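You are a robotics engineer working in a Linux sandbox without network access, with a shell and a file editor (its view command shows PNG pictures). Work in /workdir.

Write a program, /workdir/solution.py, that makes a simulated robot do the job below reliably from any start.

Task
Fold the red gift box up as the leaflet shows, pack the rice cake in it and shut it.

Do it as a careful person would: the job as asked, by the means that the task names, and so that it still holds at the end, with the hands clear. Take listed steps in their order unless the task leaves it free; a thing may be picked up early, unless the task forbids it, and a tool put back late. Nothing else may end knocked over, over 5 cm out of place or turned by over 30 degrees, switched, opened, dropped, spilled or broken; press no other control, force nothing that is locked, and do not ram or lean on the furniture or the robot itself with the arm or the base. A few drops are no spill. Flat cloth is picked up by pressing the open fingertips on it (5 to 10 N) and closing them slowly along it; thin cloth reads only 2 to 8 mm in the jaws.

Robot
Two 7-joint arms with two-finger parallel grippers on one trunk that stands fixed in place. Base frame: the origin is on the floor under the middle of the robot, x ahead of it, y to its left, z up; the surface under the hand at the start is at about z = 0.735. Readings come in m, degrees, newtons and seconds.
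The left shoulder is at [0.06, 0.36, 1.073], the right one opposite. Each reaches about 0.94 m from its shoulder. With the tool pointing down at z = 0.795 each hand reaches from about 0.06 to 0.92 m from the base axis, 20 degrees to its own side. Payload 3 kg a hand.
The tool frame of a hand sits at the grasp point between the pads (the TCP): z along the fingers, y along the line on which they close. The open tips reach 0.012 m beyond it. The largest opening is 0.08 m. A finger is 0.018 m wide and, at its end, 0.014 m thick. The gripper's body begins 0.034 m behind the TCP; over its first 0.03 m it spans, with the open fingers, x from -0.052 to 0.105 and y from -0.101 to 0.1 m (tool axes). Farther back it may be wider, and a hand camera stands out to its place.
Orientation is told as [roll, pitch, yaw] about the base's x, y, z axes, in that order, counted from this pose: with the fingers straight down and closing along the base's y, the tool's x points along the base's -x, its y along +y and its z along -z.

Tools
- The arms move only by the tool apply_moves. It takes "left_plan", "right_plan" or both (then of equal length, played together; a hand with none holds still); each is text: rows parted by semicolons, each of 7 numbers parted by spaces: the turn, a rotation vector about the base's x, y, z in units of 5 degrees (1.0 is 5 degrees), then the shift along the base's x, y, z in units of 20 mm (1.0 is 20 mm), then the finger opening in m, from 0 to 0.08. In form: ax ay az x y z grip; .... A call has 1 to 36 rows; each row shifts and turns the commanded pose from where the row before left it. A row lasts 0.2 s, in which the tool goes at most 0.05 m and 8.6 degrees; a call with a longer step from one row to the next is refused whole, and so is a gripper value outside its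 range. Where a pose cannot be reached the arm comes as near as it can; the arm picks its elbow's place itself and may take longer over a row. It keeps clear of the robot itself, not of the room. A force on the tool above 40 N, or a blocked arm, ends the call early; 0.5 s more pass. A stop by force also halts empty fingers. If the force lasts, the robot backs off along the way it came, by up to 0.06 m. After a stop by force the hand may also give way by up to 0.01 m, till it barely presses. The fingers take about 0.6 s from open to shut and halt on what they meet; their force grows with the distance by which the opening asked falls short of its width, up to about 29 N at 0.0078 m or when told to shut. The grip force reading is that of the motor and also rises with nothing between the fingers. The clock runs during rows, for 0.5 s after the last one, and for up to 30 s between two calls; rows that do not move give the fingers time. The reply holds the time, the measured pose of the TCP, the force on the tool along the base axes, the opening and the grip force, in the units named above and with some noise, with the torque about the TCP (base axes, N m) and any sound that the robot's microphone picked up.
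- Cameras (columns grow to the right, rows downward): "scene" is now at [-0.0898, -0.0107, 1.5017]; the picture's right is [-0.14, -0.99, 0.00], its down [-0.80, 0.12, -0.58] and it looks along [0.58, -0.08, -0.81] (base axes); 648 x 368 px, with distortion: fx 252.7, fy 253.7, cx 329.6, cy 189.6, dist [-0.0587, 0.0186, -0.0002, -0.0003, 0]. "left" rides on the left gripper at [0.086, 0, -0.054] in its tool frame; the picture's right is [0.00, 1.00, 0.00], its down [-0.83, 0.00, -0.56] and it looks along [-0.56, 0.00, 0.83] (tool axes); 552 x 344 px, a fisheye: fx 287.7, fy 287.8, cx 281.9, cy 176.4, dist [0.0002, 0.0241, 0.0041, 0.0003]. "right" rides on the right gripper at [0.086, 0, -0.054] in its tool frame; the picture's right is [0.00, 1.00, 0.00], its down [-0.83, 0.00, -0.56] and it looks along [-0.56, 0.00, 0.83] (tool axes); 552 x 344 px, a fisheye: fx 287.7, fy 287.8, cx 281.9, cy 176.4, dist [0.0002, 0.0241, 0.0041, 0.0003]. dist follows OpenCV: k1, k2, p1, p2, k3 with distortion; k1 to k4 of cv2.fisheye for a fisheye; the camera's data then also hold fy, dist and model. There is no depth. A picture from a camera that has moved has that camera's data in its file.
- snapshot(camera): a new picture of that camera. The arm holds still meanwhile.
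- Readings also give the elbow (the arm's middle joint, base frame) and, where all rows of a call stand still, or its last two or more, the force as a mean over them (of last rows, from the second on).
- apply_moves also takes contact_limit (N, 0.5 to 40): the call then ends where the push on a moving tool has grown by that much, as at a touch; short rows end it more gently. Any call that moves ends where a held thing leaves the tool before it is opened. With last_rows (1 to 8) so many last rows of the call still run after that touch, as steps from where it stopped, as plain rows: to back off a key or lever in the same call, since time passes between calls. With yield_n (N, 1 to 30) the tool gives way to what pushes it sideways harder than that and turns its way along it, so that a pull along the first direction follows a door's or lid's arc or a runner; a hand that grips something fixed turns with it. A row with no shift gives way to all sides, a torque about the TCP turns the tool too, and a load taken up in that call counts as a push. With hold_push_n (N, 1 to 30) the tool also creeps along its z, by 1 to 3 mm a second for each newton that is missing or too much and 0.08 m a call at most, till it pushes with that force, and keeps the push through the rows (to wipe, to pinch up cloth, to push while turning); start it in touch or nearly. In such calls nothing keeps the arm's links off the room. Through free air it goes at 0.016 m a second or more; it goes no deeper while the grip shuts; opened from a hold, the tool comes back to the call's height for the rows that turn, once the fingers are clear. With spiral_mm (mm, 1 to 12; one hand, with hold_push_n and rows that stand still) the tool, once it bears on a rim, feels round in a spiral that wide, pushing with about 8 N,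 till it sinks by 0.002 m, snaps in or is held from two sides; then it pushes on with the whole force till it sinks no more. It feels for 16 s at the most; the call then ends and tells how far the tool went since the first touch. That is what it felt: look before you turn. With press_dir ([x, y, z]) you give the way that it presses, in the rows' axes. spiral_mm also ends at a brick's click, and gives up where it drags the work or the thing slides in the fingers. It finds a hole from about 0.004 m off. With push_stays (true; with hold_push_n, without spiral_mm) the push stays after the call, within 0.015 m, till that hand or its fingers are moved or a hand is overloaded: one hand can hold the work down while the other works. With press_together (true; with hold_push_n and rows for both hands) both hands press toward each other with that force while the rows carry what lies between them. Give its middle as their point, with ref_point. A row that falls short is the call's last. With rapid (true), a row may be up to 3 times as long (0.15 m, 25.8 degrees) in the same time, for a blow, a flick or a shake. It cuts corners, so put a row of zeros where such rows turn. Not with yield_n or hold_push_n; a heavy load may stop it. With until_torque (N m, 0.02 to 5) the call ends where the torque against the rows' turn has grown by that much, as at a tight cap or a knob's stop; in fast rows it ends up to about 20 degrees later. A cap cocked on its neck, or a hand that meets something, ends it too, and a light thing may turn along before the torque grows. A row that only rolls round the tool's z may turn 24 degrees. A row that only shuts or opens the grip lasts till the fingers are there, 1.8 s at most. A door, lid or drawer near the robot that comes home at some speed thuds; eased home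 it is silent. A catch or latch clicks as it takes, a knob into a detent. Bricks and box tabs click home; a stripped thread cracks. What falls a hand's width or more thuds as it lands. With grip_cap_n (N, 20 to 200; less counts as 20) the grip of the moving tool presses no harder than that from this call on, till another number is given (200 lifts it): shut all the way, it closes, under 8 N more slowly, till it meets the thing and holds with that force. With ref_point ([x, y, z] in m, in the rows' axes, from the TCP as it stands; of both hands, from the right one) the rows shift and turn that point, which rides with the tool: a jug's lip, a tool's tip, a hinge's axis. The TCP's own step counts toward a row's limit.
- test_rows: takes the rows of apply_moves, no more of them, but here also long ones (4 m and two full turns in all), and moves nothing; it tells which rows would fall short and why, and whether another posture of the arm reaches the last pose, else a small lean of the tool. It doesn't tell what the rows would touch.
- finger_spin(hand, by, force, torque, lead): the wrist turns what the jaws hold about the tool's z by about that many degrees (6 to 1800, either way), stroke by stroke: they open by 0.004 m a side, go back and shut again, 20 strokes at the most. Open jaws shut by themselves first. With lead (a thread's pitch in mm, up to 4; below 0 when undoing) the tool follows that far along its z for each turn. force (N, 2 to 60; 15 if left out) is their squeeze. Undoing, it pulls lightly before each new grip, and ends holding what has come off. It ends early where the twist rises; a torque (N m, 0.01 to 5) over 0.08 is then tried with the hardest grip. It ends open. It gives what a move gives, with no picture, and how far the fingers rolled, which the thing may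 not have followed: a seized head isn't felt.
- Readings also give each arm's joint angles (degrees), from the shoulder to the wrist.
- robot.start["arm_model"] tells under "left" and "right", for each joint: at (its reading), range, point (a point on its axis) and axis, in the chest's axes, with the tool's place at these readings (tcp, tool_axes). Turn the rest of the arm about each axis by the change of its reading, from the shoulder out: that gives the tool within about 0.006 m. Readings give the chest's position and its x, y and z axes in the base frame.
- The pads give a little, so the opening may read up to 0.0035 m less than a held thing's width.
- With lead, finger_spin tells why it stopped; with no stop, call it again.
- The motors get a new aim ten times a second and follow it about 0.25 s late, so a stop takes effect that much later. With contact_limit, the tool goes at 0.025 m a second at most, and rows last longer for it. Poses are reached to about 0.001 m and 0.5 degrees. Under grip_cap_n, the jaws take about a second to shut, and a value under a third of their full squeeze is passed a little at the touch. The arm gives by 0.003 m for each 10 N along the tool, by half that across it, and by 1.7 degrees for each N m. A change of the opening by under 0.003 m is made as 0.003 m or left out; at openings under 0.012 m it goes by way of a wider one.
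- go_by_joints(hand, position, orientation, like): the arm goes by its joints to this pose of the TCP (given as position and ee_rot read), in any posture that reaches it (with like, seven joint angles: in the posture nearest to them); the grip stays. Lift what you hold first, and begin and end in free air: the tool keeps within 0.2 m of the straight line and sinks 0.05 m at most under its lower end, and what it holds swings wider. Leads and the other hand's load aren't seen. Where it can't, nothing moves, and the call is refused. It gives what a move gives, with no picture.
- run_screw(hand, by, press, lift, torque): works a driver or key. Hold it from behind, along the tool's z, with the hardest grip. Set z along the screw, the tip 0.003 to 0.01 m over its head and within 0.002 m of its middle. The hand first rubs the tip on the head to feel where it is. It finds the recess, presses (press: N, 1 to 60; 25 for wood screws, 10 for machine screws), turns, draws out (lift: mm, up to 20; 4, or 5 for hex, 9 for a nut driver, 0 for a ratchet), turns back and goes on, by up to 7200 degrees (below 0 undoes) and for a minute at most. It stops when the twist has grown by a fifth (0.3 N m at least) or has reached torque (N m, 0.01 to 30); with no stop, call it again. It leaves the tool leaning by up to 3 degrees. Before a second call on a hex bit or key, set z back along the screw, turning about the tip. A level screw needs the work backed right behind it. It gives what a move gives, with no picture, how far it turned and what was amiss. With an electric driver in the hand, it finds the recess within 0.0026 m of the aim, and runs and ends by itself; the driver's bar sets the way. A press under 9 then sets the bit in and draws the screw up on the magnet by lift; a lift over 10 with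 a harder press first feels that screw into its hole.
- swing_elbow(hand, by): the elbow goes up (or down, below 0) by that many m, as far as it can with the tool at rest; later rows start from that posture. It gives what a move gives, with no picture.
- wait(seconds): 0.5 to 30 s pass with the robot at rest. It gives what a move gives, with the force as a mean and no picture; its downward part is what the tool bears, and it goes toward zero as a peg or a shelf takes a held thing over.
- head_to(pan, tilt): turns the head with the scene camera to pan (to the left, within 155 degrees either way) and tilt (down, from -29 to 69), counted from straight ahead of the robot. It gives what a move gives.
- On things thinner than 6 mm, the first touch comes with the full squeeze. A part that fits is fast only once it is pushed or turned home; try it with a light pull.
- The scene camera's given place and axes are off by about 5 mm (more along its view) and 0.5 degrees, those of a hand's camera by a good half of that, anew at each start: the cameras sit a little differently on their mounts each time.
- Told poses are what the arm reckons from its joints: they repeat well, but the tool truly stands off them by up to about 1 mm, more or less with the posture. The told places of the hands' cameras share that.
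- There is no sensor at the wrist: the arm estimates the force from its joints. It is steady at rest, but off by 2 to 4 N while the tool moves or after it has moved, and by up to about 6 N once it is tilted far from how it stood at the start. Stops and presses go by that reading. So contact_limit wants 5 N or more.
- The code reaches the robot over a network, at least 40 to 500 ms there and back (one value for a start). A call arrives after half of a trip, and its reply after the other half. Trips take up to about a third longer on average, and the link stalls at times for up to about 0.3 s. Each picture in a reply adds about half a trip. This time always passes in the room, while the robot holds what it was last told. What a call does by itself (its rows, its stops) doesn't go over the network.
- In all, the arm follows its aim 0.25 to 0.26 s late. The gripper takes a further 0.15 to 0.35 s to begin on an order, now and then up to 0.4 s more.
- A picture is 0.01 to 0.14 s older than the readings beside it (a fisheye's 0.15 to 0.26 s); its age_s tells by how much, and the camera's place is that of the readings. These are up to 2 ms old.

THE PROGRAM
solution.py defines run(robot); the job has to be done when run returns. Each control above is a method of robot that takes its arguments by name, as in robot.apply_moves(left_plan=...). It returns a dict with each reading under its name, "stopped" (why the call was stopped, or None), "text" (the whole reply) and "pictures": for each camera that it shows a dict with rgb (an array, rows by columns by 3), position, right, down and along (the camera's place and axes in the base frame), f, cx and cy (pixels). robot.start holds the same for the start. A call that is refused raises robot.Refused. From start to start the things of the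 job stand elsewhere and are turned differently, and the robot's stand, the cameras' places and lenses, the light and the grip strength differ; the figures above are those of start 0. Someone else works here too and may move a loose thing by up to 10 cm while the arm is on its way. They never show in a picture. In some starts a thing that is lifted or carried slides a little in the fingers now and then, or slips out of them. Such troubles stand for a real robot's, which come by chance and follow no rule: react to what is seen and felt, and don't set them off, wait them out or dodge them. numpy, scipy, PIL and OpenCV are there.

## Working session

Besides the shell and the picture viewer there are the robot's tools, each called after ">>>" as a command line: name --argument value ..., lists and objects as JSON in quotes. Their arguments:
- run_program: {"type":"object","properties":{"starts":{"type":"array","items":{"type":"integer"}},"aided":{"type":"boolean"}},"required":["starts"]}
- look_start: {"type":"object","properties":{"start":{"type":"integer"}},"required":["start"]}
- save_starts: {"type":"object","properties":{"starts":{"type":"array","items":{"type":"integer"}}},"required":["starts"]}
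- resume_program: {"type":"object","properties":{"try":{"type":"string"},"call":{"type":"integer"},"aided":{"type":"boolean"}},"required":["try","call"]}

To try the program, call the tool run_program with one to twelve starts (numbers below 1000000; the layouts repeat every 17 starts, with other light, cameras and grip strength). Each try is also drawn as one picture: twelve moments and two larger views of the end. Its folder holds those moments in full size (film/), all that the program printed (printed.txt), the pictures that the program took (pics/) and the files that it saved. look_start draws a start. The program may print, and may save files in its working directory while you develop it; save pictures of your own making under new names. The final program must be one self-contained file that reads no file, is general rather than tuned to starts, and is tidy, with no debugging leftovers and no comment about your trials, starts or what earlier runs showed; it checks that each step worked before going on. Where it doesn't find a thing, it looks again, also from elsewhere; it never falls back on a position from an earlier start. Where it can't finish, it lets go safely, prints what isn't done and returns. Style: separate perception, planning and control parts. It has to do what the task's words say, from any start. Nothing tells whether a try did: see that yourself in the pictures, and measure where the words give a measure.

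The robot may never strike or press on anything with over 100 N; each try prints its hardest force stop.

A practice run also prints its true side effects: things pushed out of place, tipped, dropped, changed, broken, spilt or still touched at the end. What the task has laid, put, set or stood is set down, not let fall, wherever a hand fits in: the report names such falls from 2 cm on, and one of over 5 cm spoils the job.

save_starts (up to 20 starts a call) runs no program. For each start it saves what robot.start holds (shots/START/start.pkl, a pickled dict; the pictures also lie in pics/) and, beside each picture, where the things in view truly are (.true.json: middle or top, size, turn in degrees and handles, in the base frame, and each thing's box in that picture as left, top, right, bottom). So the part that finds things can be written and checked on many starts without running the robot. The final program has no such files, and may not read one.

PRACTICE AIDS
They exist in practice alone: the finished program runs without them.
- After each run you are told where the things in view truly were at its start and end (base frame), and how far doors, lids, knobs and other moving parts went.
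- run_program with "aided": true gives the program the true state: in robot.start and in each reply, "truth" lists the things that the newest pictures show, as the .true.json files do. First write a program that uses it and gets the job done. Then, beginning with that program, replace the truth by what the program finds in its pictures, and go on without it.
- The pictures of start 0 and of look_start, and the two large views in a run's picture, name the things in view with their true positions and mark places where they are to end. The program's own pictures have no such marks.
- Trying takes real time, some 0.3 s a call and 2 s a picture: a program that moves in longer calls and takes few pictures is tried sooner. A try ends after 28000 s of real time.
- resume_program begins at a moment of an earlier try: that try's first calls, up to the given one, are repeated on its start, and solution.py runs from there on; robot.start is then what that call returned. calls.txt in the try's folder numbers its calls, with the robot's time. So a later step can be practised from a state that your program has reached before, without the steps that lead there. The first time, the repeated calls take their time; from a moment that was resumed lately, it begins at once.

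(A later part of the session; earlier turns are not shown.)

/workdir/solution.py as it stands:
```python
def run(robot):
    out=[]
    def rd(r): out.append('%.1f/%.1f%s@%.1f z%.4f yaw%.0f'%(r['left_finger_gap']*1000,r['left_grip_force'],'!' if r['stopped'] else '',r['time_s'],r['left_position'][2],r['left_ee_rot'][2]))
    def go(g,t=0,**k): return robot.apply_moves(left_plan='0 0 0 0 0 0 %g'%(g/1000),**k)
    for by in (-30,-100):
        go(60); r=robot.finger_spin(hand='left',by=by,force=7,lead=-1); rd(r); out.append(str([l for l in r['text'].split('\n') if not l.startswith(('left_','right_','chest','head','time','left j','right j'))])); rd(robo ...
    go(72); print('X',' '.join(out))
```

```bash
cd /workdir; cat dev/spy.py; echo ------; cat dev/build.py; echo ------; cat dev/data.py; echo -----; cat dev/pic.py; echo; ls runs | tail -40
```

```text
# ---- development driver ----
import json,traceback,time
say=print
def print(*a): open('out.txt','a').write(' '.join(map(str,a))+'\n'); (say(*a) if str(a[0]).startswith(('Try','Stop','The box','Trace')) else None)
np.set_printoptions(precision=0,suppress=True,linewidth=200)
LONG={'F':'front wall','B':'back wall','Lid':'lid','T':'tuck flap'}
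for n_,w_ in (('l','left'),('r','right')):
    LONG.update({n_+'fe':w_+' front ear',n_+'be':w_+' back ear',n_+'w':w_+' lid wing',n_+'o':w_+' outer wall',n_+'t':w_+' wall top',n_+'i':w_+' inner wall'})
SH={v:k for k,v in LONG.items()}
def dump(f,d): open(f,'a').write(json.dumps(d,default=lambda a:a.tolist() if hasattr(a,'tolist') else [a.origin,a.yaw])+'\n')
class Spy:
    def __init__(s,robot):
        s.robot=robot; s.start=robot.start; s.Refused=robot.Refused; s.n=RESUME['n'] if RESUME else 0; s.things={}; s.when={}; s.notes=[]; s.see(robot.start); s.was={}
    def see(s,r):
        for t in r.get('truth',[]): k=t['name'].replace('red gift box ',''); s.things[k]=t; s.when[k]=s.n
    def __getattr__(s,name):
        def call(**k):
            r=getattr(s.robot,name)(**k); s.n+=1; s.see(r); s.notes+=['HOP']*(name in('go_by_joints','swing_elbow'))
            for l in r['text'].split('\n') if name!='snapshot' else ():
                key=l.split(':')[0]
                if not(key.startswith(('left_','right_','chest','head','time_s','stopped','stops so')) or 'allow a turn' in key): s.notes.append(l[:160])
            if r.get('stopped'): s.notes.append('STOP '+r['stopped'][:110])
            dump('log.jsonl',{'n':s.n,'call':name,'args':k,**{k:v for k,v in r.items() if k not in('pictures','arm_model')}})
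            return r
        return call
    def box(s):
        b=s.things['red gift box']; return Box(Frame((b['centre'][0]*1000,b['centre'][1]*1000,744),b['yaw']+90),{c:s.things.get(c,{'now':0})['now'] for c in CREASES})
    def cake(s): c=s.things['rice cake']; return Cake(np.array(c['centre'])*1000,c['yaw'],0)
    def fresh(s,k): return s.when.get(k,-9)>s.n-3
    def line(s,f):
        if 'red gift box' not in s.things: return ''
        b=s.box(); A=b.angles; t=' '.join('%s=%.0f'%(SH[k],A[k]) for k in CREASES if abs(A[k]-s.was.get(k,0))>2); s.was={k:(v if abs(v-s.was.get(k,0))>2 else s.was.get(k,0)) for k,v in A.items()}
        return 'd%s y%.0f t%d | %s'%(f.from_base(b.frame.origin)[:2],b.frame.yaw-f.yaw,s.things['red gift box']['tilt'],t)
NAMES=[]
def named(n,f):
    def w(*a,**k):
        r=f(*a,**k)
        if isinstance(r,list) and r and isinstance(r[0],Beat): NAMES.append(n)
        return r
    return w
for n_ in PLANS: globals()[n_]=named(n_,globals()[n_])
play0=Arms.play
def play(s,f,beats,later=(),**k):
    name='+'.join(NAMES)+('~' if f.side<0 else ''); NAMES.clear(); SPY.notes=[]; err=''
    try: play0(s,f,beats,later,**k)
    except Trouble as e: err=' TROUBLE '+str(e)[:160]; raise
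    finally:
        R=s.reply; g=JOB.box.frame if JOB.box else GROUND
        print('%d %s t=%.0f %s | %s %s%s'%(SPY.n,name,R['time_s'],SPY.line(g),' '.join('%s%s g%.1f/%.0f'%(h[0],np.array(R[h+'_force'])@g.axes,R[h+'_finger_gap']*1000,R[h+'_grip_force']) for h in HANDS),' '.join(SPY.notes),err))
Arms.play=play
def guarded(f,*a):
    try: return f(*a)
    except Exception: print(traceback.format_exc())
def berr(b,t): return np.r_[t.frame.from_base(b.frame.origin)[:2],b.frame.yaw-t.frame.yaw]
locate0,find_cake0,held0,inside0,calibrate0=locate_box,find_cake,find_held_cake,cake_is_inside,Eyes.calibrate
def locate_box(guess,views,changed,*a):
    t0=time.process_time(); b=guarded(locate0,guess,views,changed,*a); dt=time.process_time()-t0
    dump('looks.jsonl',{'n':SPY.n,'what':'box','guess':guess,'changed':changed,'mounts':JOB.eyes.mounts,'got':b})
    if not SPY.things:
        print('    look',SPY.n,b and berr(b,guess),b and ' '.join('%s=%.0f'%(SH[c],b.angles[c]) for c in CREASES if c in changed or abs(b.angles[c]-guess.angles[c])>4)); return b
    t=SPY.box(); t=t._replace(angles={c:a if SPY.fresh(c) else (b or guess).angles[c] for c,a in t.angles.items()})
    wrong=[c for c in CREASES if b and abs(b.angles[c]-t.angles[c])>(5 if SH[c] in('F','B','Lid') else 12)]
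    helped=ASSIST and SPY.fresh('red gift box') and (not b or np.abs(berr(b,t)*[1,1,1.5]).max()>3.5 or any(c in changed or SH[c] in('F','B','Lid') for c in wrong))
    print('    look %d %.1fs guess%s got%s %s %s'%(SPY.n,dt,berr(guess,t),b and berr(b,t),' '.join('%s%+.0f'%(SH[c],b.angles[c]-t.angles[c]) for c in wrong),'ASSIST'*bool(helped)))
    return t if helped else b
def cake_report(what,c,limit,extra):
    dump('looks.jsonl',{'n':SPY.n,'what':what,'mounts':JOB.eyes.mounts,'got':c,**extra})
    if 'rice cake' not in SPY.things: print('   ',what,SPY.n,c and (c.centre,round(c.yaw))); return c
    t=SPY.cake(); e=c and np.r_[c.centre-t.centre,(c.yaw-t.yaw+90)%180-90]; helped=ASSIST and SPY.fresh('rice cake') and (not c or np.abs(e).max()>limit)
    print('   ',what,SPY.n,t.centre,'t%d'%SPY.things['rice cake']['tilt'],'err',e,'ASSIST'*bool(helped)); return t if helped else c
def find_cake(views,board,near,radius): return cake_report('cake',guarded(find_cake0,views,board,near,radius),8,{'board':board,'near':near,'radius':radius})
def find_held_cake(views,jaws): return cake_report('held',guarded(held0,views,jaws),6,{'jaws':jaws})
def cake_is_inside(box,views):
    r=guarded(inside0,box,views); dump('looks.jsonl',{'n':SPY.n,'what':'inside','guess':box,'mounts':JOB.eyes.mounts,'got':bool(r)})
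    if 'rice cake' not in SPY.things: print('    inside',r); return r
    p=SPY.box().frame.from_base(SPY.cake().centre); t=abs(p[0])<30 and abs(p[1])<30 and p[2]<32
    print('    inside',r,p,'ASSIST'*bool(ASSIST and t!=r)); return t if ASSIST else r
def calibrate(s,blank,views):
    b=calibrate0(s,blank,views); print('    calibrate',SPY.n,b and (berr(b,SPY.box()) if SPY.things else b.frame.origin),*[m*[1,1,1,570,570,570] for m in s.mounts.values()]); return b
Eyes.calibrate=calibrate
init0=Job.__init__
def init(s,robot):
    global JOB; JOB=s; init0(s,robot)
    if RESUME:
        s.box=Box(Frame(*RESUME['box'][0]),RESUME['box'][1]); s.board=Frame(*RESUME['board']); s.cake=Cake(np.array(RESUME['cake'][0]),*RESUME['cake'][1:])
        s.eyes.mounts={k:np.array(v) for k,v in RESUME['mounts'].items()}; s.arms.aim={h:Pose(np.array(p),np.array(R),g) for h,(p,R,g) in RESUME['aim'].items()}
Job.__init__=init
def staged(i,name,f):
    def w(s):
        if RESUME and i<RESUME['stage'] or i>UNTIL: return
        dump('state.jsonl',{'n':SPY.n,'stage':i,'box':s.box,'board':s.board,'cake':s.cake,'mounts':s.eyes.mounts,'aim':s.arms.aim}); f(s)
    return w
for i_,n_ in enumerate(STAGES): setattr(Job,n_,staged(i_,n_,getattr(Job,n_)))
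run0=run
def run(robot):
    global SPY; SPY=Spy(robot); guarded(run0,SPY)
------
"""build.py: plain solution.py.  build.py spy [ASSIST=0] [UNTIL=stage] [RUN=runs/x STAGE=n] [PATCH=file]: with the logging driver"""
import sys,os,json,re
s=''.join(open('/workdir/src/'+f).read() for f in sorted(os.listdir('/workdir/src')) if f.endswith('.py'))
if len(sys.argv)>1:
    o=dict(a.split('=') for a in sys.argv[2:]); R=None
    if 'RUN' in o: R=[r for r in map(json.loads,open(o['RUN']+'/state.jsonl')) if r['stage']==int(o['STAGE'])][-1]; print('resume at call',R['n'])
    plans=[n for n in re.findall(r'^def (\w+)',open('/workdir/src/c_plan.py').read(),re.M) if n not in('scoop_front_edge',)]
    stages=re.findall(r'", job\.(\w+)\)',s)
    s+=(open(o['PATCH']).read() if 'PATCH' in o else '')+'\nRESUME=%r\nASSIST=%s\nUNTIL=%s\nPLANS=%r\nSTAGES=%r\n'%(R,o.get('ASSIST',1),o.get('UNTIL',9),plans,stages)+open('/workdir/dev/spy.py').read()
compile(s,'s','exec'); open('/workdir/solution.py','w').write(s)
------
"""looks(run) -> list of (n, {camera: picture}, truth Box)"""
import json,glob
def picture(f):
    p=json.load(open(f[:-4]+'.json')); p['rgb']=cv2.imread(f)[...,::-1]; p['file']=f; return p
def truth_box(th):
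    b=th['red gift box']; return Box(Frame((b['centre'][0]*1000,b['centre'][1]*1000,744),b['yaw']+90),{c:th.get('red gift box '+c,{'now':0})['now'] for c in CREASES})
def looks(run):
    files=sorted(f for f in glob.glob(run+'/pics/*.png') if '/000_' not in f); th={}; out=[]; prev=None; k=0
    for r in map(json.loads,open(run+'/log.jsonl')):
        for t in r.get('truth',[]): th[t['name']]=t
        if r['call']=='snapshot' and k<len(files):
            f=files[k]; k+=1
            if prev!='snapshot': out.append([r['n'],{},None,None])
            out[-1][1][f[:-4].split('_')[-1]]=picture(f); out[-1][2]=truth_box(th); out[-1][3]=dict(th)
        prev=r['call']
    return out
def overlay(view,box,k=1,reach=2.5):
    im=cv2.resize(np.ascontiguousarray(view.picture['rgb'][...,::-1]),None,fx=k,fy=k,interpolation=cv2.INTER_CUBIC); im=cv2.convertScaleAbs(im,alpha=1.3); s=Shape(box); F=s.faces(view.place)
    for p in view.project(F[~s.hidden(view.place,F,RIM.owner)]): cv2.circle(im,tuple(np.int32((p+.5)*k)),0 if k<2 else 1,(255,255,0),-1)
    c,P,A,o,n=view.edges(s,reach)
    for p,e in zip(view.project(P+A*o[:,None]),o/n): cv2.circle(im,tuple(np.int32((p+.5)*k)),1,(0,255,0) if abs(e)<1.5 else (255,0,255),-1)
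    return im
def sheet(ims,cols,name='a'):
    H=max(i.shape[0] for i in ims);W=max(i.shape[1] for i in ims); ims=[cv2.copyMakeBorder(i,0,H-i.shape[0],0,W-i.shape[1],0) for i in ims]; ims+=[ims[0]*0]*(-len(ims)%cols)
    cv2.imwrite('/workdir/dev/%s.png'%name,np.vstack([np.hstack(ims[i:i+cols]) for i in range(0,len(ims),cols)]))
def err(box,true): return np.r_[true.frame.from_base(box.frame.origin)[:2],box.frame.yaw-true.frame.yaw]
-----
"""map a call number of a spy run to its picture files"""
import json,glob
def pics(run):
    files=sorted(f for f in glob.glob(run+'/pics/*.png') if '/000_' not in f); k=0; out={}
    for r in map(json.loads,open(run+'/log.jsonl')):
        if r['call']=='snapshot' and k<len(files): out[r['n']]=files[k]; k+=1
    return out

032_start5
032_start8
033_start16
034_start12
034_start16
034_start5
034_start8
035_start1
035_start10
035_start16
035_start3
035_start5
035_start8
036_start0
036_start10
036_start11
036_start12
036_start13
036_start14
036_start15
036_start2
036_start4
036_start6
036_start7
036_start9
037_start0
037_start14
037_start4
038_start14
039_start14
040_start14
041_start10
041_start14
041_start31
041_start4
041_start48
042_start14
043_start14
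044_start14
045_start14
```

```bash
cd /workdir; echo ------; cat dev/job.py
```

```text
------
"""offline: whole job on my physics model with truth-stubbed eyes.  job.py [-v] start ..."""
exec(open('/workdir/dev/off.py').read())
NOISE=float(os.environ.get('NOISE',0)); VERB='-v' in sys.argv
def tbox():
    r=M.reply(None); A={t['name'][13:]:t['now'] for t in r['truth'] if 'now' in t}; return Box(truth_frame(r),A)
def noisy(b,loose):
    return Box(b.frame.moved(*M.rng.normal(0,NOISE,2),yaw=M.rng.normal(0,NOISE*.35)),{c:a+M.rng.normal(0,NOISE*(1 if c in('back wall','lid') else 2))*(c in loose or 8<abs(a)<80) for c,a in b.angles.items()})
Eyes.views=lambda s:[M.wait(0.1)]
Eyes.calibrate=lambda s,b,v:b
def find_blank(v): return tbox()
def locate_box(g,v,changed):
    b=tbox(); e=g.frame.from_base(b.frame.origin)[:2]
    if VERB: print('      look: off',e,'%.0f'%(b.frame.yaw-g.frame.yaw),' '.join('%s=%.0f(%.0f)'%(SH['red gift box '+c],b.angles[c],g.angles[c]) for c in CREASES if abs(b.angles[c]-g.angles[c])>4))
    return noisy(b,changed)
def find_board(v,f): return f.moved(185)
def find_cake(v,*a):
    c=[t for t in M.reply(None)['truth'] if t['name']=='rice cake'][0]; return Cake(np.array(c['centre'])*1000+M.rng.normal(0,NOISE,3),c['yaw'],0)
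def find_held_cake(v,j): return find_cake(v)
def cake_is_inside(b,v): p=b.frame.from_base(find_cake(v).centre); return abs(p[0])<30 and abs(p[1])<30 and p[2]<30
NAMES=[]
import inspect
src=open('/workdir/src/c_plan.py').read()
def named(n,f):
    def w(*a,**k):
        r=f(*a,**k)
        if isinstance(r,list) and r and isinstance(r[0],Beat): NAMES.append(n)
        return r
    return w
for n in re.findall(r'^def (\w+)',src,re.M): globals()[n]=named(n,globals()[n])
play0=Arms.play
def play(s,f,beats,later=(),**k):
    name='+'.join(NAMES)+('~' if f.side<0 else ''); NAMES.clear(); ACC.clear(); b0=tbox(); err=''
    try: play0(s,f,beats,later,**k)
    except Trouble as e: err=' TROUBLE '+str(e); raise
    finally:
        b=tbox(); fl=' '.join('%s=%.0f'%kv for kv in sorted(ACC.items()) if kv[0][0]=='!' or re.search('cake|leaf|table|core',kv[0]) and kv[1]>0.5 and 'floor' not in kv[0] and not('cake' in name and 'tip' in kv[0] and kv[1]<14))
        if fl or err: FLAGS.append(name+':'+fl+err)
        if VERB: print('%s t=%.0f d%s y%.1f | %s | %s%s'%(name,s.reply['time_s'],b0.frame.from_base(b.frame.origin)[:2],b.frame.yaw-b0.frame.yaw,' '.join('%s=%.0f'%(SH['red gift box '+c],a) for c,a in b.angles.items() if abs(a-b0.angles[c])>1.5),' '.join('%s=%.0f'%kv for kv in sorted(ACC.items()) if kv[0][0] in '!H' or kv[1]>6 and re.search('[LR](tip|sha|bod|bla|cam|sta|l7)|cake',kv[0])),err))
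Arms.play=play
def make(start,**kw):
    global M,ACC,FLAGS
    M=Model(start,**kw); ACC={}; FLAGS=[]
    def wrap(am):
        def w(**k):
            r=am(**k)
            for k,v in M.log.items(): ACC[k]=(min if k[0]=='!' and 'reach' not in k else max)(ACC.get(k,v),v)
            return r
        return w
    M.apply_moves=wrap(M.apply_moves); M.go_by_joints=wrap(M.go_by_joints); M.swing_elbow=wrap(M.swing_elbow); return M
if __name__=='__main__':
  for s in [a for a in sys.argv[1:] if a[0]!='-']:
    run(make(int(s),seed=int(s)+int(os.environ.get('SEED',0)))); b=tbox()
    print('==',s,'t=%.0f'%M.d.time,b.frame.origin[:2],' '.join('%s=%.0f'%(SH['red gift box '+c],a) for c,a in b.angles.items() if c in('lid','tuck flap','back wall','front wall')),FLAGS,flush=True)
```

```bash
cd /workdir; cat runs/036_start10/out.txt | cut -c1-260
```

```text
7 survey t=14 d[ 0. -6.] y1 t0 |  | l[0. 0. 1.] g76.0/0 r[-0.  0. -3.] g76.0/0 HOP
11 survey t=18 d[ 0. -6.] y1 t0 |  | l[ 2. -2.  0.] g76.0/0 r[ 0.  1. -0.] g76.0/0 
    calibrate 14 [-0. -0.  1.] [ 3. -2.  7. -1.  3. -1.] [-1.  2.  5. -1. -1. -1.] [ 4. -1.  1. -2. -1. -2.]
    cake 14 [511. 109. 765.] t0 err [-1.  0.  0.  1.] 
15 over_cake t=24 d[0. 0.] y-1 t0 |  | l[ 1. -0.  0.] g72.0/0 r[0. 1. 0.] g76.0/0 
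    cake 18 [511. 109. 765.] t0 err [-1.  0.  0.  1.] 
19 over_cake t=27 d[0. 0.] y-1 t0 |  | l[2. 0. 2.] g72.0/0 r[-0.  1.  0.] g76.0/0 
    cake 22 [511. 109. 765.] t0 err [-1.  1.  0.  1.] 
23 over_cake t=30 d[0. 0.] y-1 t0 |  | l[-0.  0. -0.] g72.0/0 r[0. 1. 0.] g76.0/0 
24 astride_cake t=33 d[0. 0.] y-1 t0 |  | l[ 0.  1. -0.] g72.0/0 r[0. 1. 0.] g76.0/0 
    cake 27 [511. 109. 765.] t0 err [-1.  1.  0.  1.] 
28 lift_cake t=37 d[0. 0.] y-1 t0 |  | l[-0. -1. -2.] g36.1/7 r[0. 1. 0.] g76.0/0 
29 set_cake_down t=45 d[0. 0.] y-1 t0 |  | l[ 1. -0. -0.] g60.1/0 r[-1.  1. -2.] g76.0/0 
30 over_cake t=47 d[0. 0.] y-1 t0 |  | l[0. 1. 1.] g72.2/0 r[-2.  1. -2.] g76.0/0 
    cake 33 [586. 224. 756.] t0 err [0. 1. 0. 0.] 
34 survey t=52 d[0. 0.] y-1 t0 |  | l[ 1. -0.  2.] g76.0/0 r[-3.  0. -0.] g76.0/0 
36 slide_forward t=62 d[-46.  -4.] y-2 t0 |  | l[2. 1. 1.] g3.1/0 r[-1.  1. -1.] g4.7/0 HOP
    look 39 0.4s guess[-2.  4.  2.] got[-0. -1.  0.]  
40 reach_over_blank t=69 d[0. 1.] y-0 t0 |  | l[ 1. -1.  1.] g24.1/0 r[-3.  0. -1.] g76.2/0 
41 press_blank t=71 d[0. 1.] y-0 t0 |  | l[ 2. -1.  1.] g24.1/0 r[-11.  -2.  23.] g76.2/0 
42 ease_back_crease t=76 d[3. 2.] y-1 t2 | B=2 | l[ 2. -2.  2.] g23.8/0 r[-6. -2. 22.] g76.2/0 
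43 press_blank+leave_front_edge t=79 d[2. 2.] y-1 t0 | B=11 | l[ 2. -1.  1.] g24.1/0 r[-10.  -2.  32.] g76.2/0 
    look 46 1.3s guess[ 2. -2.  1.] got[-1.  0.  1.]  
47 fold_front_wall t=89 d[ 4. -0.] y-1 t0 | F=64 | l[ 0. -2. -1.] g24.1/0 r[-7. -1. 31.] g76.2/0 
    look 50 1.2s guess[-2.  0.  1.] got[-1.  1. -0.]  
52 hold_side_flap t=96 d[ 1. -1.] y0 t0 |  | l[ 1.  4. 18.] g45.9/0 r[-7. -1. 31.] g76.2/0 HOP
54 fold_back_wall t=106 d[-7. -1.] y-2 t0 | B=60 Lid=4 | l[-5.  2. 20.] g45.8/0 r[-4.  2. -2.] g76.2/0 
    look 57 1.1s guess[1. 1. 2.] got[1. 0. 0.]  
58 take_front_wall t=114 d[-0. -0.] y-0 t0 |  | l[ 2. -1.  0.] g2.9/20 r[-2. -0. -2.] g76.2/0 
59 carry t=116 d[114. -23.] y1 t0 | B=58 | l[-1. -1. -1.] g2.9/20 r[-2.  1. -1.] g76.2/0 
    look 62 0.4s guess[1. 0. 0.] got[ 1. -1.  0.]  
63 fold_ear t=124 d[0. 1.] y-0 t0 | B=51 rbe=70 | l[ 0. -1. -0.] g2.9/20 r[ 0. -0.  0.] g40.2/0 
    look 66 1.2s guess[-0. -1.  0.] got[-0.  1.  0.]  
67 fold_ear t=134 d[ 0. -1.] y-0 t0 | rfe=70 | l[-1. -1.  1.] g2.9/20 r[-1. -0. -0.] g40.2/0 
    look 70 1.2s guess[-0.  1.  0.] got[-1.  2.  0.]  
71 raise_side t=144 d[ 1. -2.] y-0 t0 | ro=45 | l[ 1. -1. -1.] g2.9/20 r[ 0. -0. -0.] g44.2/0 
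    look 74 0.8s guess[-1.  2.  0.] got[ 0.  1. -0.]  
75 take_lid~ t=152 d[-0.  0.] y0 t0 | B=54 | l[ 1. -2. -1.] g2.9/20 r[-2.  2.  1.] g2.9/20 
76 let_go_front t=156 d[-0. -1.] y0 t0 |  | l[ 1. -0.  1.] g39.9/0 r[-2.  0.  2.] g2.9/20 
    look 79 0.4s guess[ 0.  1. -0.] got[0. 1. 0.]  
81 fold_ear~ t=166 d[-1. -2.] y1 t0 | F=59 lfe=65 | l[ 0. -0. -1.] g39.9/0 r[-2.  0.  1.] g2.9/20 HOP
    look 84 0.7s guess[ 1.  2. -1.] got[ 3.  1. -1.]  
85 fold_ear~ t=175 d[-3. -1.] y1 t0 | lbe=79 | l[-0. -2. -1.] g39.9/0 r[-1.  1.  1.] g2.9/20 
    look 88 0.6s guess[ 3.  1. -1.] got[ 1. -1. -0.]  
89 set_gap~ t=179 d[0. 1.] y-1 t0 |  | l[-0. -2. -1.] g39.9/0 r[-2.  1. -0.] g29.9/0 
    look 92 0.7s guess[-0. -1.  1.] got[ 1. -0.  1.]  
93 retake_lid~ t=182 d[-3.  0.] y-0 t1 |  | l[-0. -1. -1.] g39.9/0 r[-2.  1.  1.] g2.9/19 
95 raise_side~ t=192 d[-2. -2.] y-0 t0 | lo=44 | l[ 0. -0. -2.] g43.9/0 r[ 1. -1.  2.] g2.9/19 HOP
    look 98 1.3s guess[2. 2. 0.] got[ 1. -0.  1.]  
99 swing_lid~ t=197 d[-3.  0.] y-1 t0 | B=82 Lid=9 rbe=73 | l[-1. -0. -0.] g43.9/0 r[ 0. -0.  6.] g2.9/20 
    look 102 0.7s guess[-2. -0.  1.] got[1. 0. 0.]  
104 bar_side~ t=209 d[12.  0.] y-2 t0 | F=87 B=88 Lid=5 lfe=90 lbe=90 lo=90 lt=91 ro=19 | l[-2. 10. 17.] g0.0/12 r[ 2. -3.  8.] g3.2/20 
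105 let_go_lid~ t=212 d[12. -2.] y-2 t0 |  | l[-1.  6. 16.] g0.0/12 r[0. 1. 1.] g39.9/0 
106 park t=217 d[13. -2.] y-2 t0 | B=85 | l[ 0.  4. 16.] g0.0/12 r[-1. -2.  1.] g39.9/0 
    look 109 2.1s guess[2. 2. 2.] got[-1. -0.  0.]  
112 roll_side t=234 d[ 3. -0.] y-0 t0 | B=83 rfe=89 rbe=89 ro=88 rt=92 ri=51 | l[-1.  1. 16.] g0.0/12 r[-3.  0.  1.] g48.4/1 HOP
113 seat_side t=235 d[ 3. -0.] y-0 t0 | ri=72 | l[ 0. -1. 15.] g0.0/12 r[-5.  5.  0.] g25.6/2 
114 squeeze_side t=237 d[ 3. -2.] y-0 t0 | lo=88 ro=90 rt=74 ri=106 | l[ 1.  1. 15.] g0.0/12 r[-2. -7.  5.] g9.4/11 
115 press_side+squeeze_side t=240 d[ 3. -2.] y-0 t0 | B=86 lt=93 rt=86 ri=94 | l[ 1.  0. 15.] g0.0/12 r[-4. -9. 22.] g9.5/12 heard: click
116 squeeze_side t=242 d[ 4. -0.] y-0 t0 | lo=90 | l[ 1.  0. 15.] g0.0/12 r[-1. -3. -0.] g9.5/20 
117 leave_side t=247 d[ 4. -0.] y-0 t0 |  | l[ 1. -0. 16.] g0.0/12 r[0. 0. 0.] g40.6/0 
    look 120 0.4s guess[-4.  0.  0.] got[-1. -0.  1.]  
121 take_lid~ t=256 d[1. 0.] y-1 t0 |  | l[ 0.  1. 15.] g0.0/12 r[ 0. -2.  1.] g2.9/20 
122 lift_bar~ t=258 d[-0.  0.] y0 t0 | lfe=83 lo=47 lt=54 | l[ 1. -2. -1.] g0.0/12 r[ 0. -1.  1.] g2.9/20 
123 set_gap~ t=260 d[-0.  0.] y0 t0 |  | l[ 1. -1. -0.] g0.0/12 r[ 1. -1.  1.] g29.9/0 
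    look 126 1.1s guess[ 0. -0. -0.] got[1. 0. 0.]  
127 retake_lid~ t=264 d[ 1. -0.] y-0 t0 |  | l[ 1. -1. -0.] g0.0/12 r[ 1. -1.  1.] g2.9/20 
128 roll_side~ t=272 d[ 1. -0.] y-0 t0 | lfe=89 lo=89 lt=98 li=44 | l[ 2. -1.  0.] g48.4/1 r[ 0. -0.  0.] g2.9/20 
129 seat_side~ t=274 d[2. 4.] y-1 t1 | li=63 | l[ 3. -7. -0.] g23.8/3 r[-1.  3.  2.] g2.9/20 
130 squeeze_side~ t=275 d[ 2. -0.] y-1 t0 | lt=72 li=108 | l[ 0. -1. -0.] g9.4/7 r[ 1.  0. -1.] g2.9/20 
131 press_side+squeeze_side~ t=278 d[ 2. -0.] y-0 t0 | F=89 Lid=3 lt=85 li=96 | l[-1.  2. 13.] g9.5/7 r[ 1. -1. -0.] g2.9/20 heard: click
132 squeeze_side~ t=280 d[ 2. -0.] y-0 t0 |  | l[ 1. -1.  0.] g9.5/20 r[-0. -1. -0.] g2.9/20 
133 let_go_lid~ t=283 d[3. 0.] y-0 t0 | B=89 | l[1. 0. 0.] g9.5/20 r[ 0. -0.  2.] g39.9/0 
134 leave_side~ t=287 d[3. 0.] y-0 t0 | li=93 | l[ 1. -1. -1.] g40.6/0 r[ 1. -0.  1.] g39.9/0 
    look 137 0.4s guess[-3. -0.  0.] got[ 0. -1.  0.]  
138 clamp_side t=298 d[-2. -0.] y-0 t0 |  | l[-0.  0. -2.] g40.6/0 r[-1. -0. -2.] g9.5/20 
139 fold_wing~ t=305 d[-1. -0.] y-0 t0 | lw=74 | l[ 1. -1. -3.] g60.5/0 r[-2. -2. -1.] g9.5/20 
    look 142 0.7s guess[1. 0. 0.] got[1. 0. 1.]  
144 push_lid_back~ t=319 d[-1. -0.] y-1 t0 | Lid=-52 | l[ 1. -0. -3.] g40.0/0 r[-2. -1.  1.] g9.5/20 
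    look 147 0.7s guess[1. 0. 1.] got[ 1. -1.  1.]  
148 leave_side t=326 d[-1.  1.] y-1 t0 |  | l[ 2. -1. -2.] g40.0/0 r[ 1. -1.  1.] g39.5/0 
    look 151 0.3s guess[ 1. -1.  1.] got[ 0. -1.  1.]  
152 over_cake t=330 d[-0.  1.] y-1 t0 |  | l[ 1. -1.  2.] g72.0/0 r[ 0. -1.  1.] g39.5/0 
    cake 155 [586. 224. 756.] t0 err [-1.  0. -0.  1.] 
156 over_cake t=334 d[-0.  1.] y-1 t0 |  | l[ 1. -0. -1.] g72.0/0 r[ 1. -0.  1.] g39.5/0 
    cake 159 [586. 224. 756.] t0 err [ 1.  0. -0. -0.] 
160 over_cake t=337 d[-0.  1.] y-1 t0 |  | l[ 1. -0.  1.] g72.0/0 r[0. 0. 1.] g39.5/0 
161 astride_cake t=339 d[-0.  1.] y-1 t0 |  | l[ 1. -0. -0.] g72.0/0 r[0. 0. 1.] g39.5/0 
    cake 164 [586. 224. 756.] t0 err [-32.  46.  -2.  70.] ASSIST
165 lift_cake t=344 d[-0.  1.] y-1 t0 |  | l[ 1. -1. -4.] g36.4/6 r[0. 1. 2.] g39.5/0 
166 bring_cake+lay_cake t=350 d[-0.  1.] y-1 t0 |  | l[ 2. -0. -1.] g36.5/6 r[-1.  1.  0.] g39.5/0 
    held 169 [ 464. -166.  868.] t14 err [-1. -1. -0. -0.] 
170 lay_cake t=356 d[1. 2.] y0 t0 |  | l[ 1. -2. -0.] g47.5/0 r[-1.  0.  1.] g39.5/0 
    look 173 0.2s guess[-1. -2. -0.] got[ 1.  0. -0.]  
    inside True [14.  0. 23.] 
177 park~ t=362 d[-1. -0.] y0 t0 |  | l[ 1. -1. -2.] g39.5/0 r[-1.  1.  1.] g39.5/0 
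178 take_lid~ t=369 d[-2. -0.] y0 t0 | Lid=-49 | l[ 1. -1. -2.] g39.5/0 r[-2.  1. -0.] g2.9/20 
179 set_lid~ t=372 d[ 2. -0.] y0 t0 | Lid=-6 | l[ 1. -2. -0.] g39.5/0 r[ 1. -1.  1.] g2.9/21 
    look 182 1.9s guess[-2.  0. -0.] gotNone  ASSIST
183 fold_tuck t=382 d[0. 0.] y-1 t0 | T=60 | l[ 2. -1. -0.] g75.5/0 r[ 1. -2. -1.] g2.9/20 
    look 186 0.9s guess[0. 0. 0.] got[ 2. -0. -1.]  
188 take_side_wall t=392 d[-2.  0.] y1 t0 |  | l[ 1. -1. -1.] g9.6/20 r[-1. -2. -2.] g2.9/20 HOP
189 let_go_lid~ t=394 d[-2.  0.] y1 t0 | Lid=-10 | l[ 1.  0. -1.] g9.6/20 r[-1. -2.  0.] g39.9/0 
    look 192 1.0s guess[ 2. -0. -1.] got[ 0. -1.  0.]  
194 fold_wing t=408 d[-0.  1.] y-0 t0 | Lid=-17 rw=70 | l[ 1. -2.  0.] g9.6/20 r[-2.  1. -0.] g59.9/0 
    look 197 1.0s guess[ 0. -1.  0.] got[ 0. -1. -0.]  
198 park t=412 d[-0.  1.] y0 t0 |  | l[ 1. -2.  0.] g9.6/21 r[-2.  2. -0.] g39.9/0 
199 leave_side~ t=416 d[-0.  1.] y0 t0 |  | l[ 1. -1. -2.] g39.6/0 r[-0.  1.  0.] g39.9/0 
    look 202 0.8s guess[ 0. -1. -0.] got[1. 0. 0.]  
205 take_wings+wings_in+crease_lid t=433 d[-12.   5.] y-0 t0 | Lid=31 lw=86 rw=86 | l[ 1. -1. -1.] g34.6/0 r[-1. -1.  0.] g34.8/0 HOP
    look 208 0.9s guess[ 8. -5.  0.] got[ 1. -0.  1.]  
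209 hold_wall_top~ t=441 d[3. 1.] y1 t0 | Lid=41 | l[ 1.  1. -2.] g34.6/0 r[-2. -1. 14.] g40.0/0 
212 take_ridge+lower_lid+tuck_in+press_lid~ t=458 d[17.  3.] y-6 t0 | Lid=55 T=46 rw=89 | l[ 1. -1. -0.] g30.8/0 r[-0. -3. 11.] g40.0/1 STOP stopped in row 12 (left hand): the held thing left the tool; the commanded pose is now the measured one
213 park t=460 d[17.  3.] y-6 t0 |  | l[ 1. -1. -1.] g30.8/0 r[0. 1. 1.] g39.9/0 
214 park~ t=462 d[17.  3.] y-6 t0 | Lid=46 | l[ 1. -2. -3.] g39.8/0 r[ 0. -0.  1.] g39.9/0 
    look 217 0.9s guess[-12.  -5.   6.] got[ 0. -1. -0.] Lid+47 T+39 ASSIST
Trying to shut the lid: it has not worked yet.
218 hold_wall_top~ t=468 d[0. 0.] y0 t0 |  | l[ 1. -1. -1.] g39.8/0 r[ 0. -3. 15.] g39.8/0 
220 take_ridge+lower_lid+tuck_in+press_lid~ t=480 d[0. 0.] y0 t0 | Lid=92 T=88 lw=89 | l[ 3. -1. -1.] g32.1/0 r[-1. -2. 19.] g39.9/0 STOP stopped in row 33 (left hand): the held thing left the tool; the commanded pose is now the measured one
221 park t=482 d[0. 0.] y0 t0 |  | l[ 2. -1. -1.] g32.1/0 r[ 0. -1.  2.] g39.9/0 
222 park~ t=485 d[0. 0.] y0 t0 |  | l[ 0. -1. -2.] g40.0/0 r[ 0. -2.  1.] g39.9/0 
    look 225 0.8s guess[ 5. -0.  0.] got[0. 0. 0.]  
The box is folded, packed and shut.
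```

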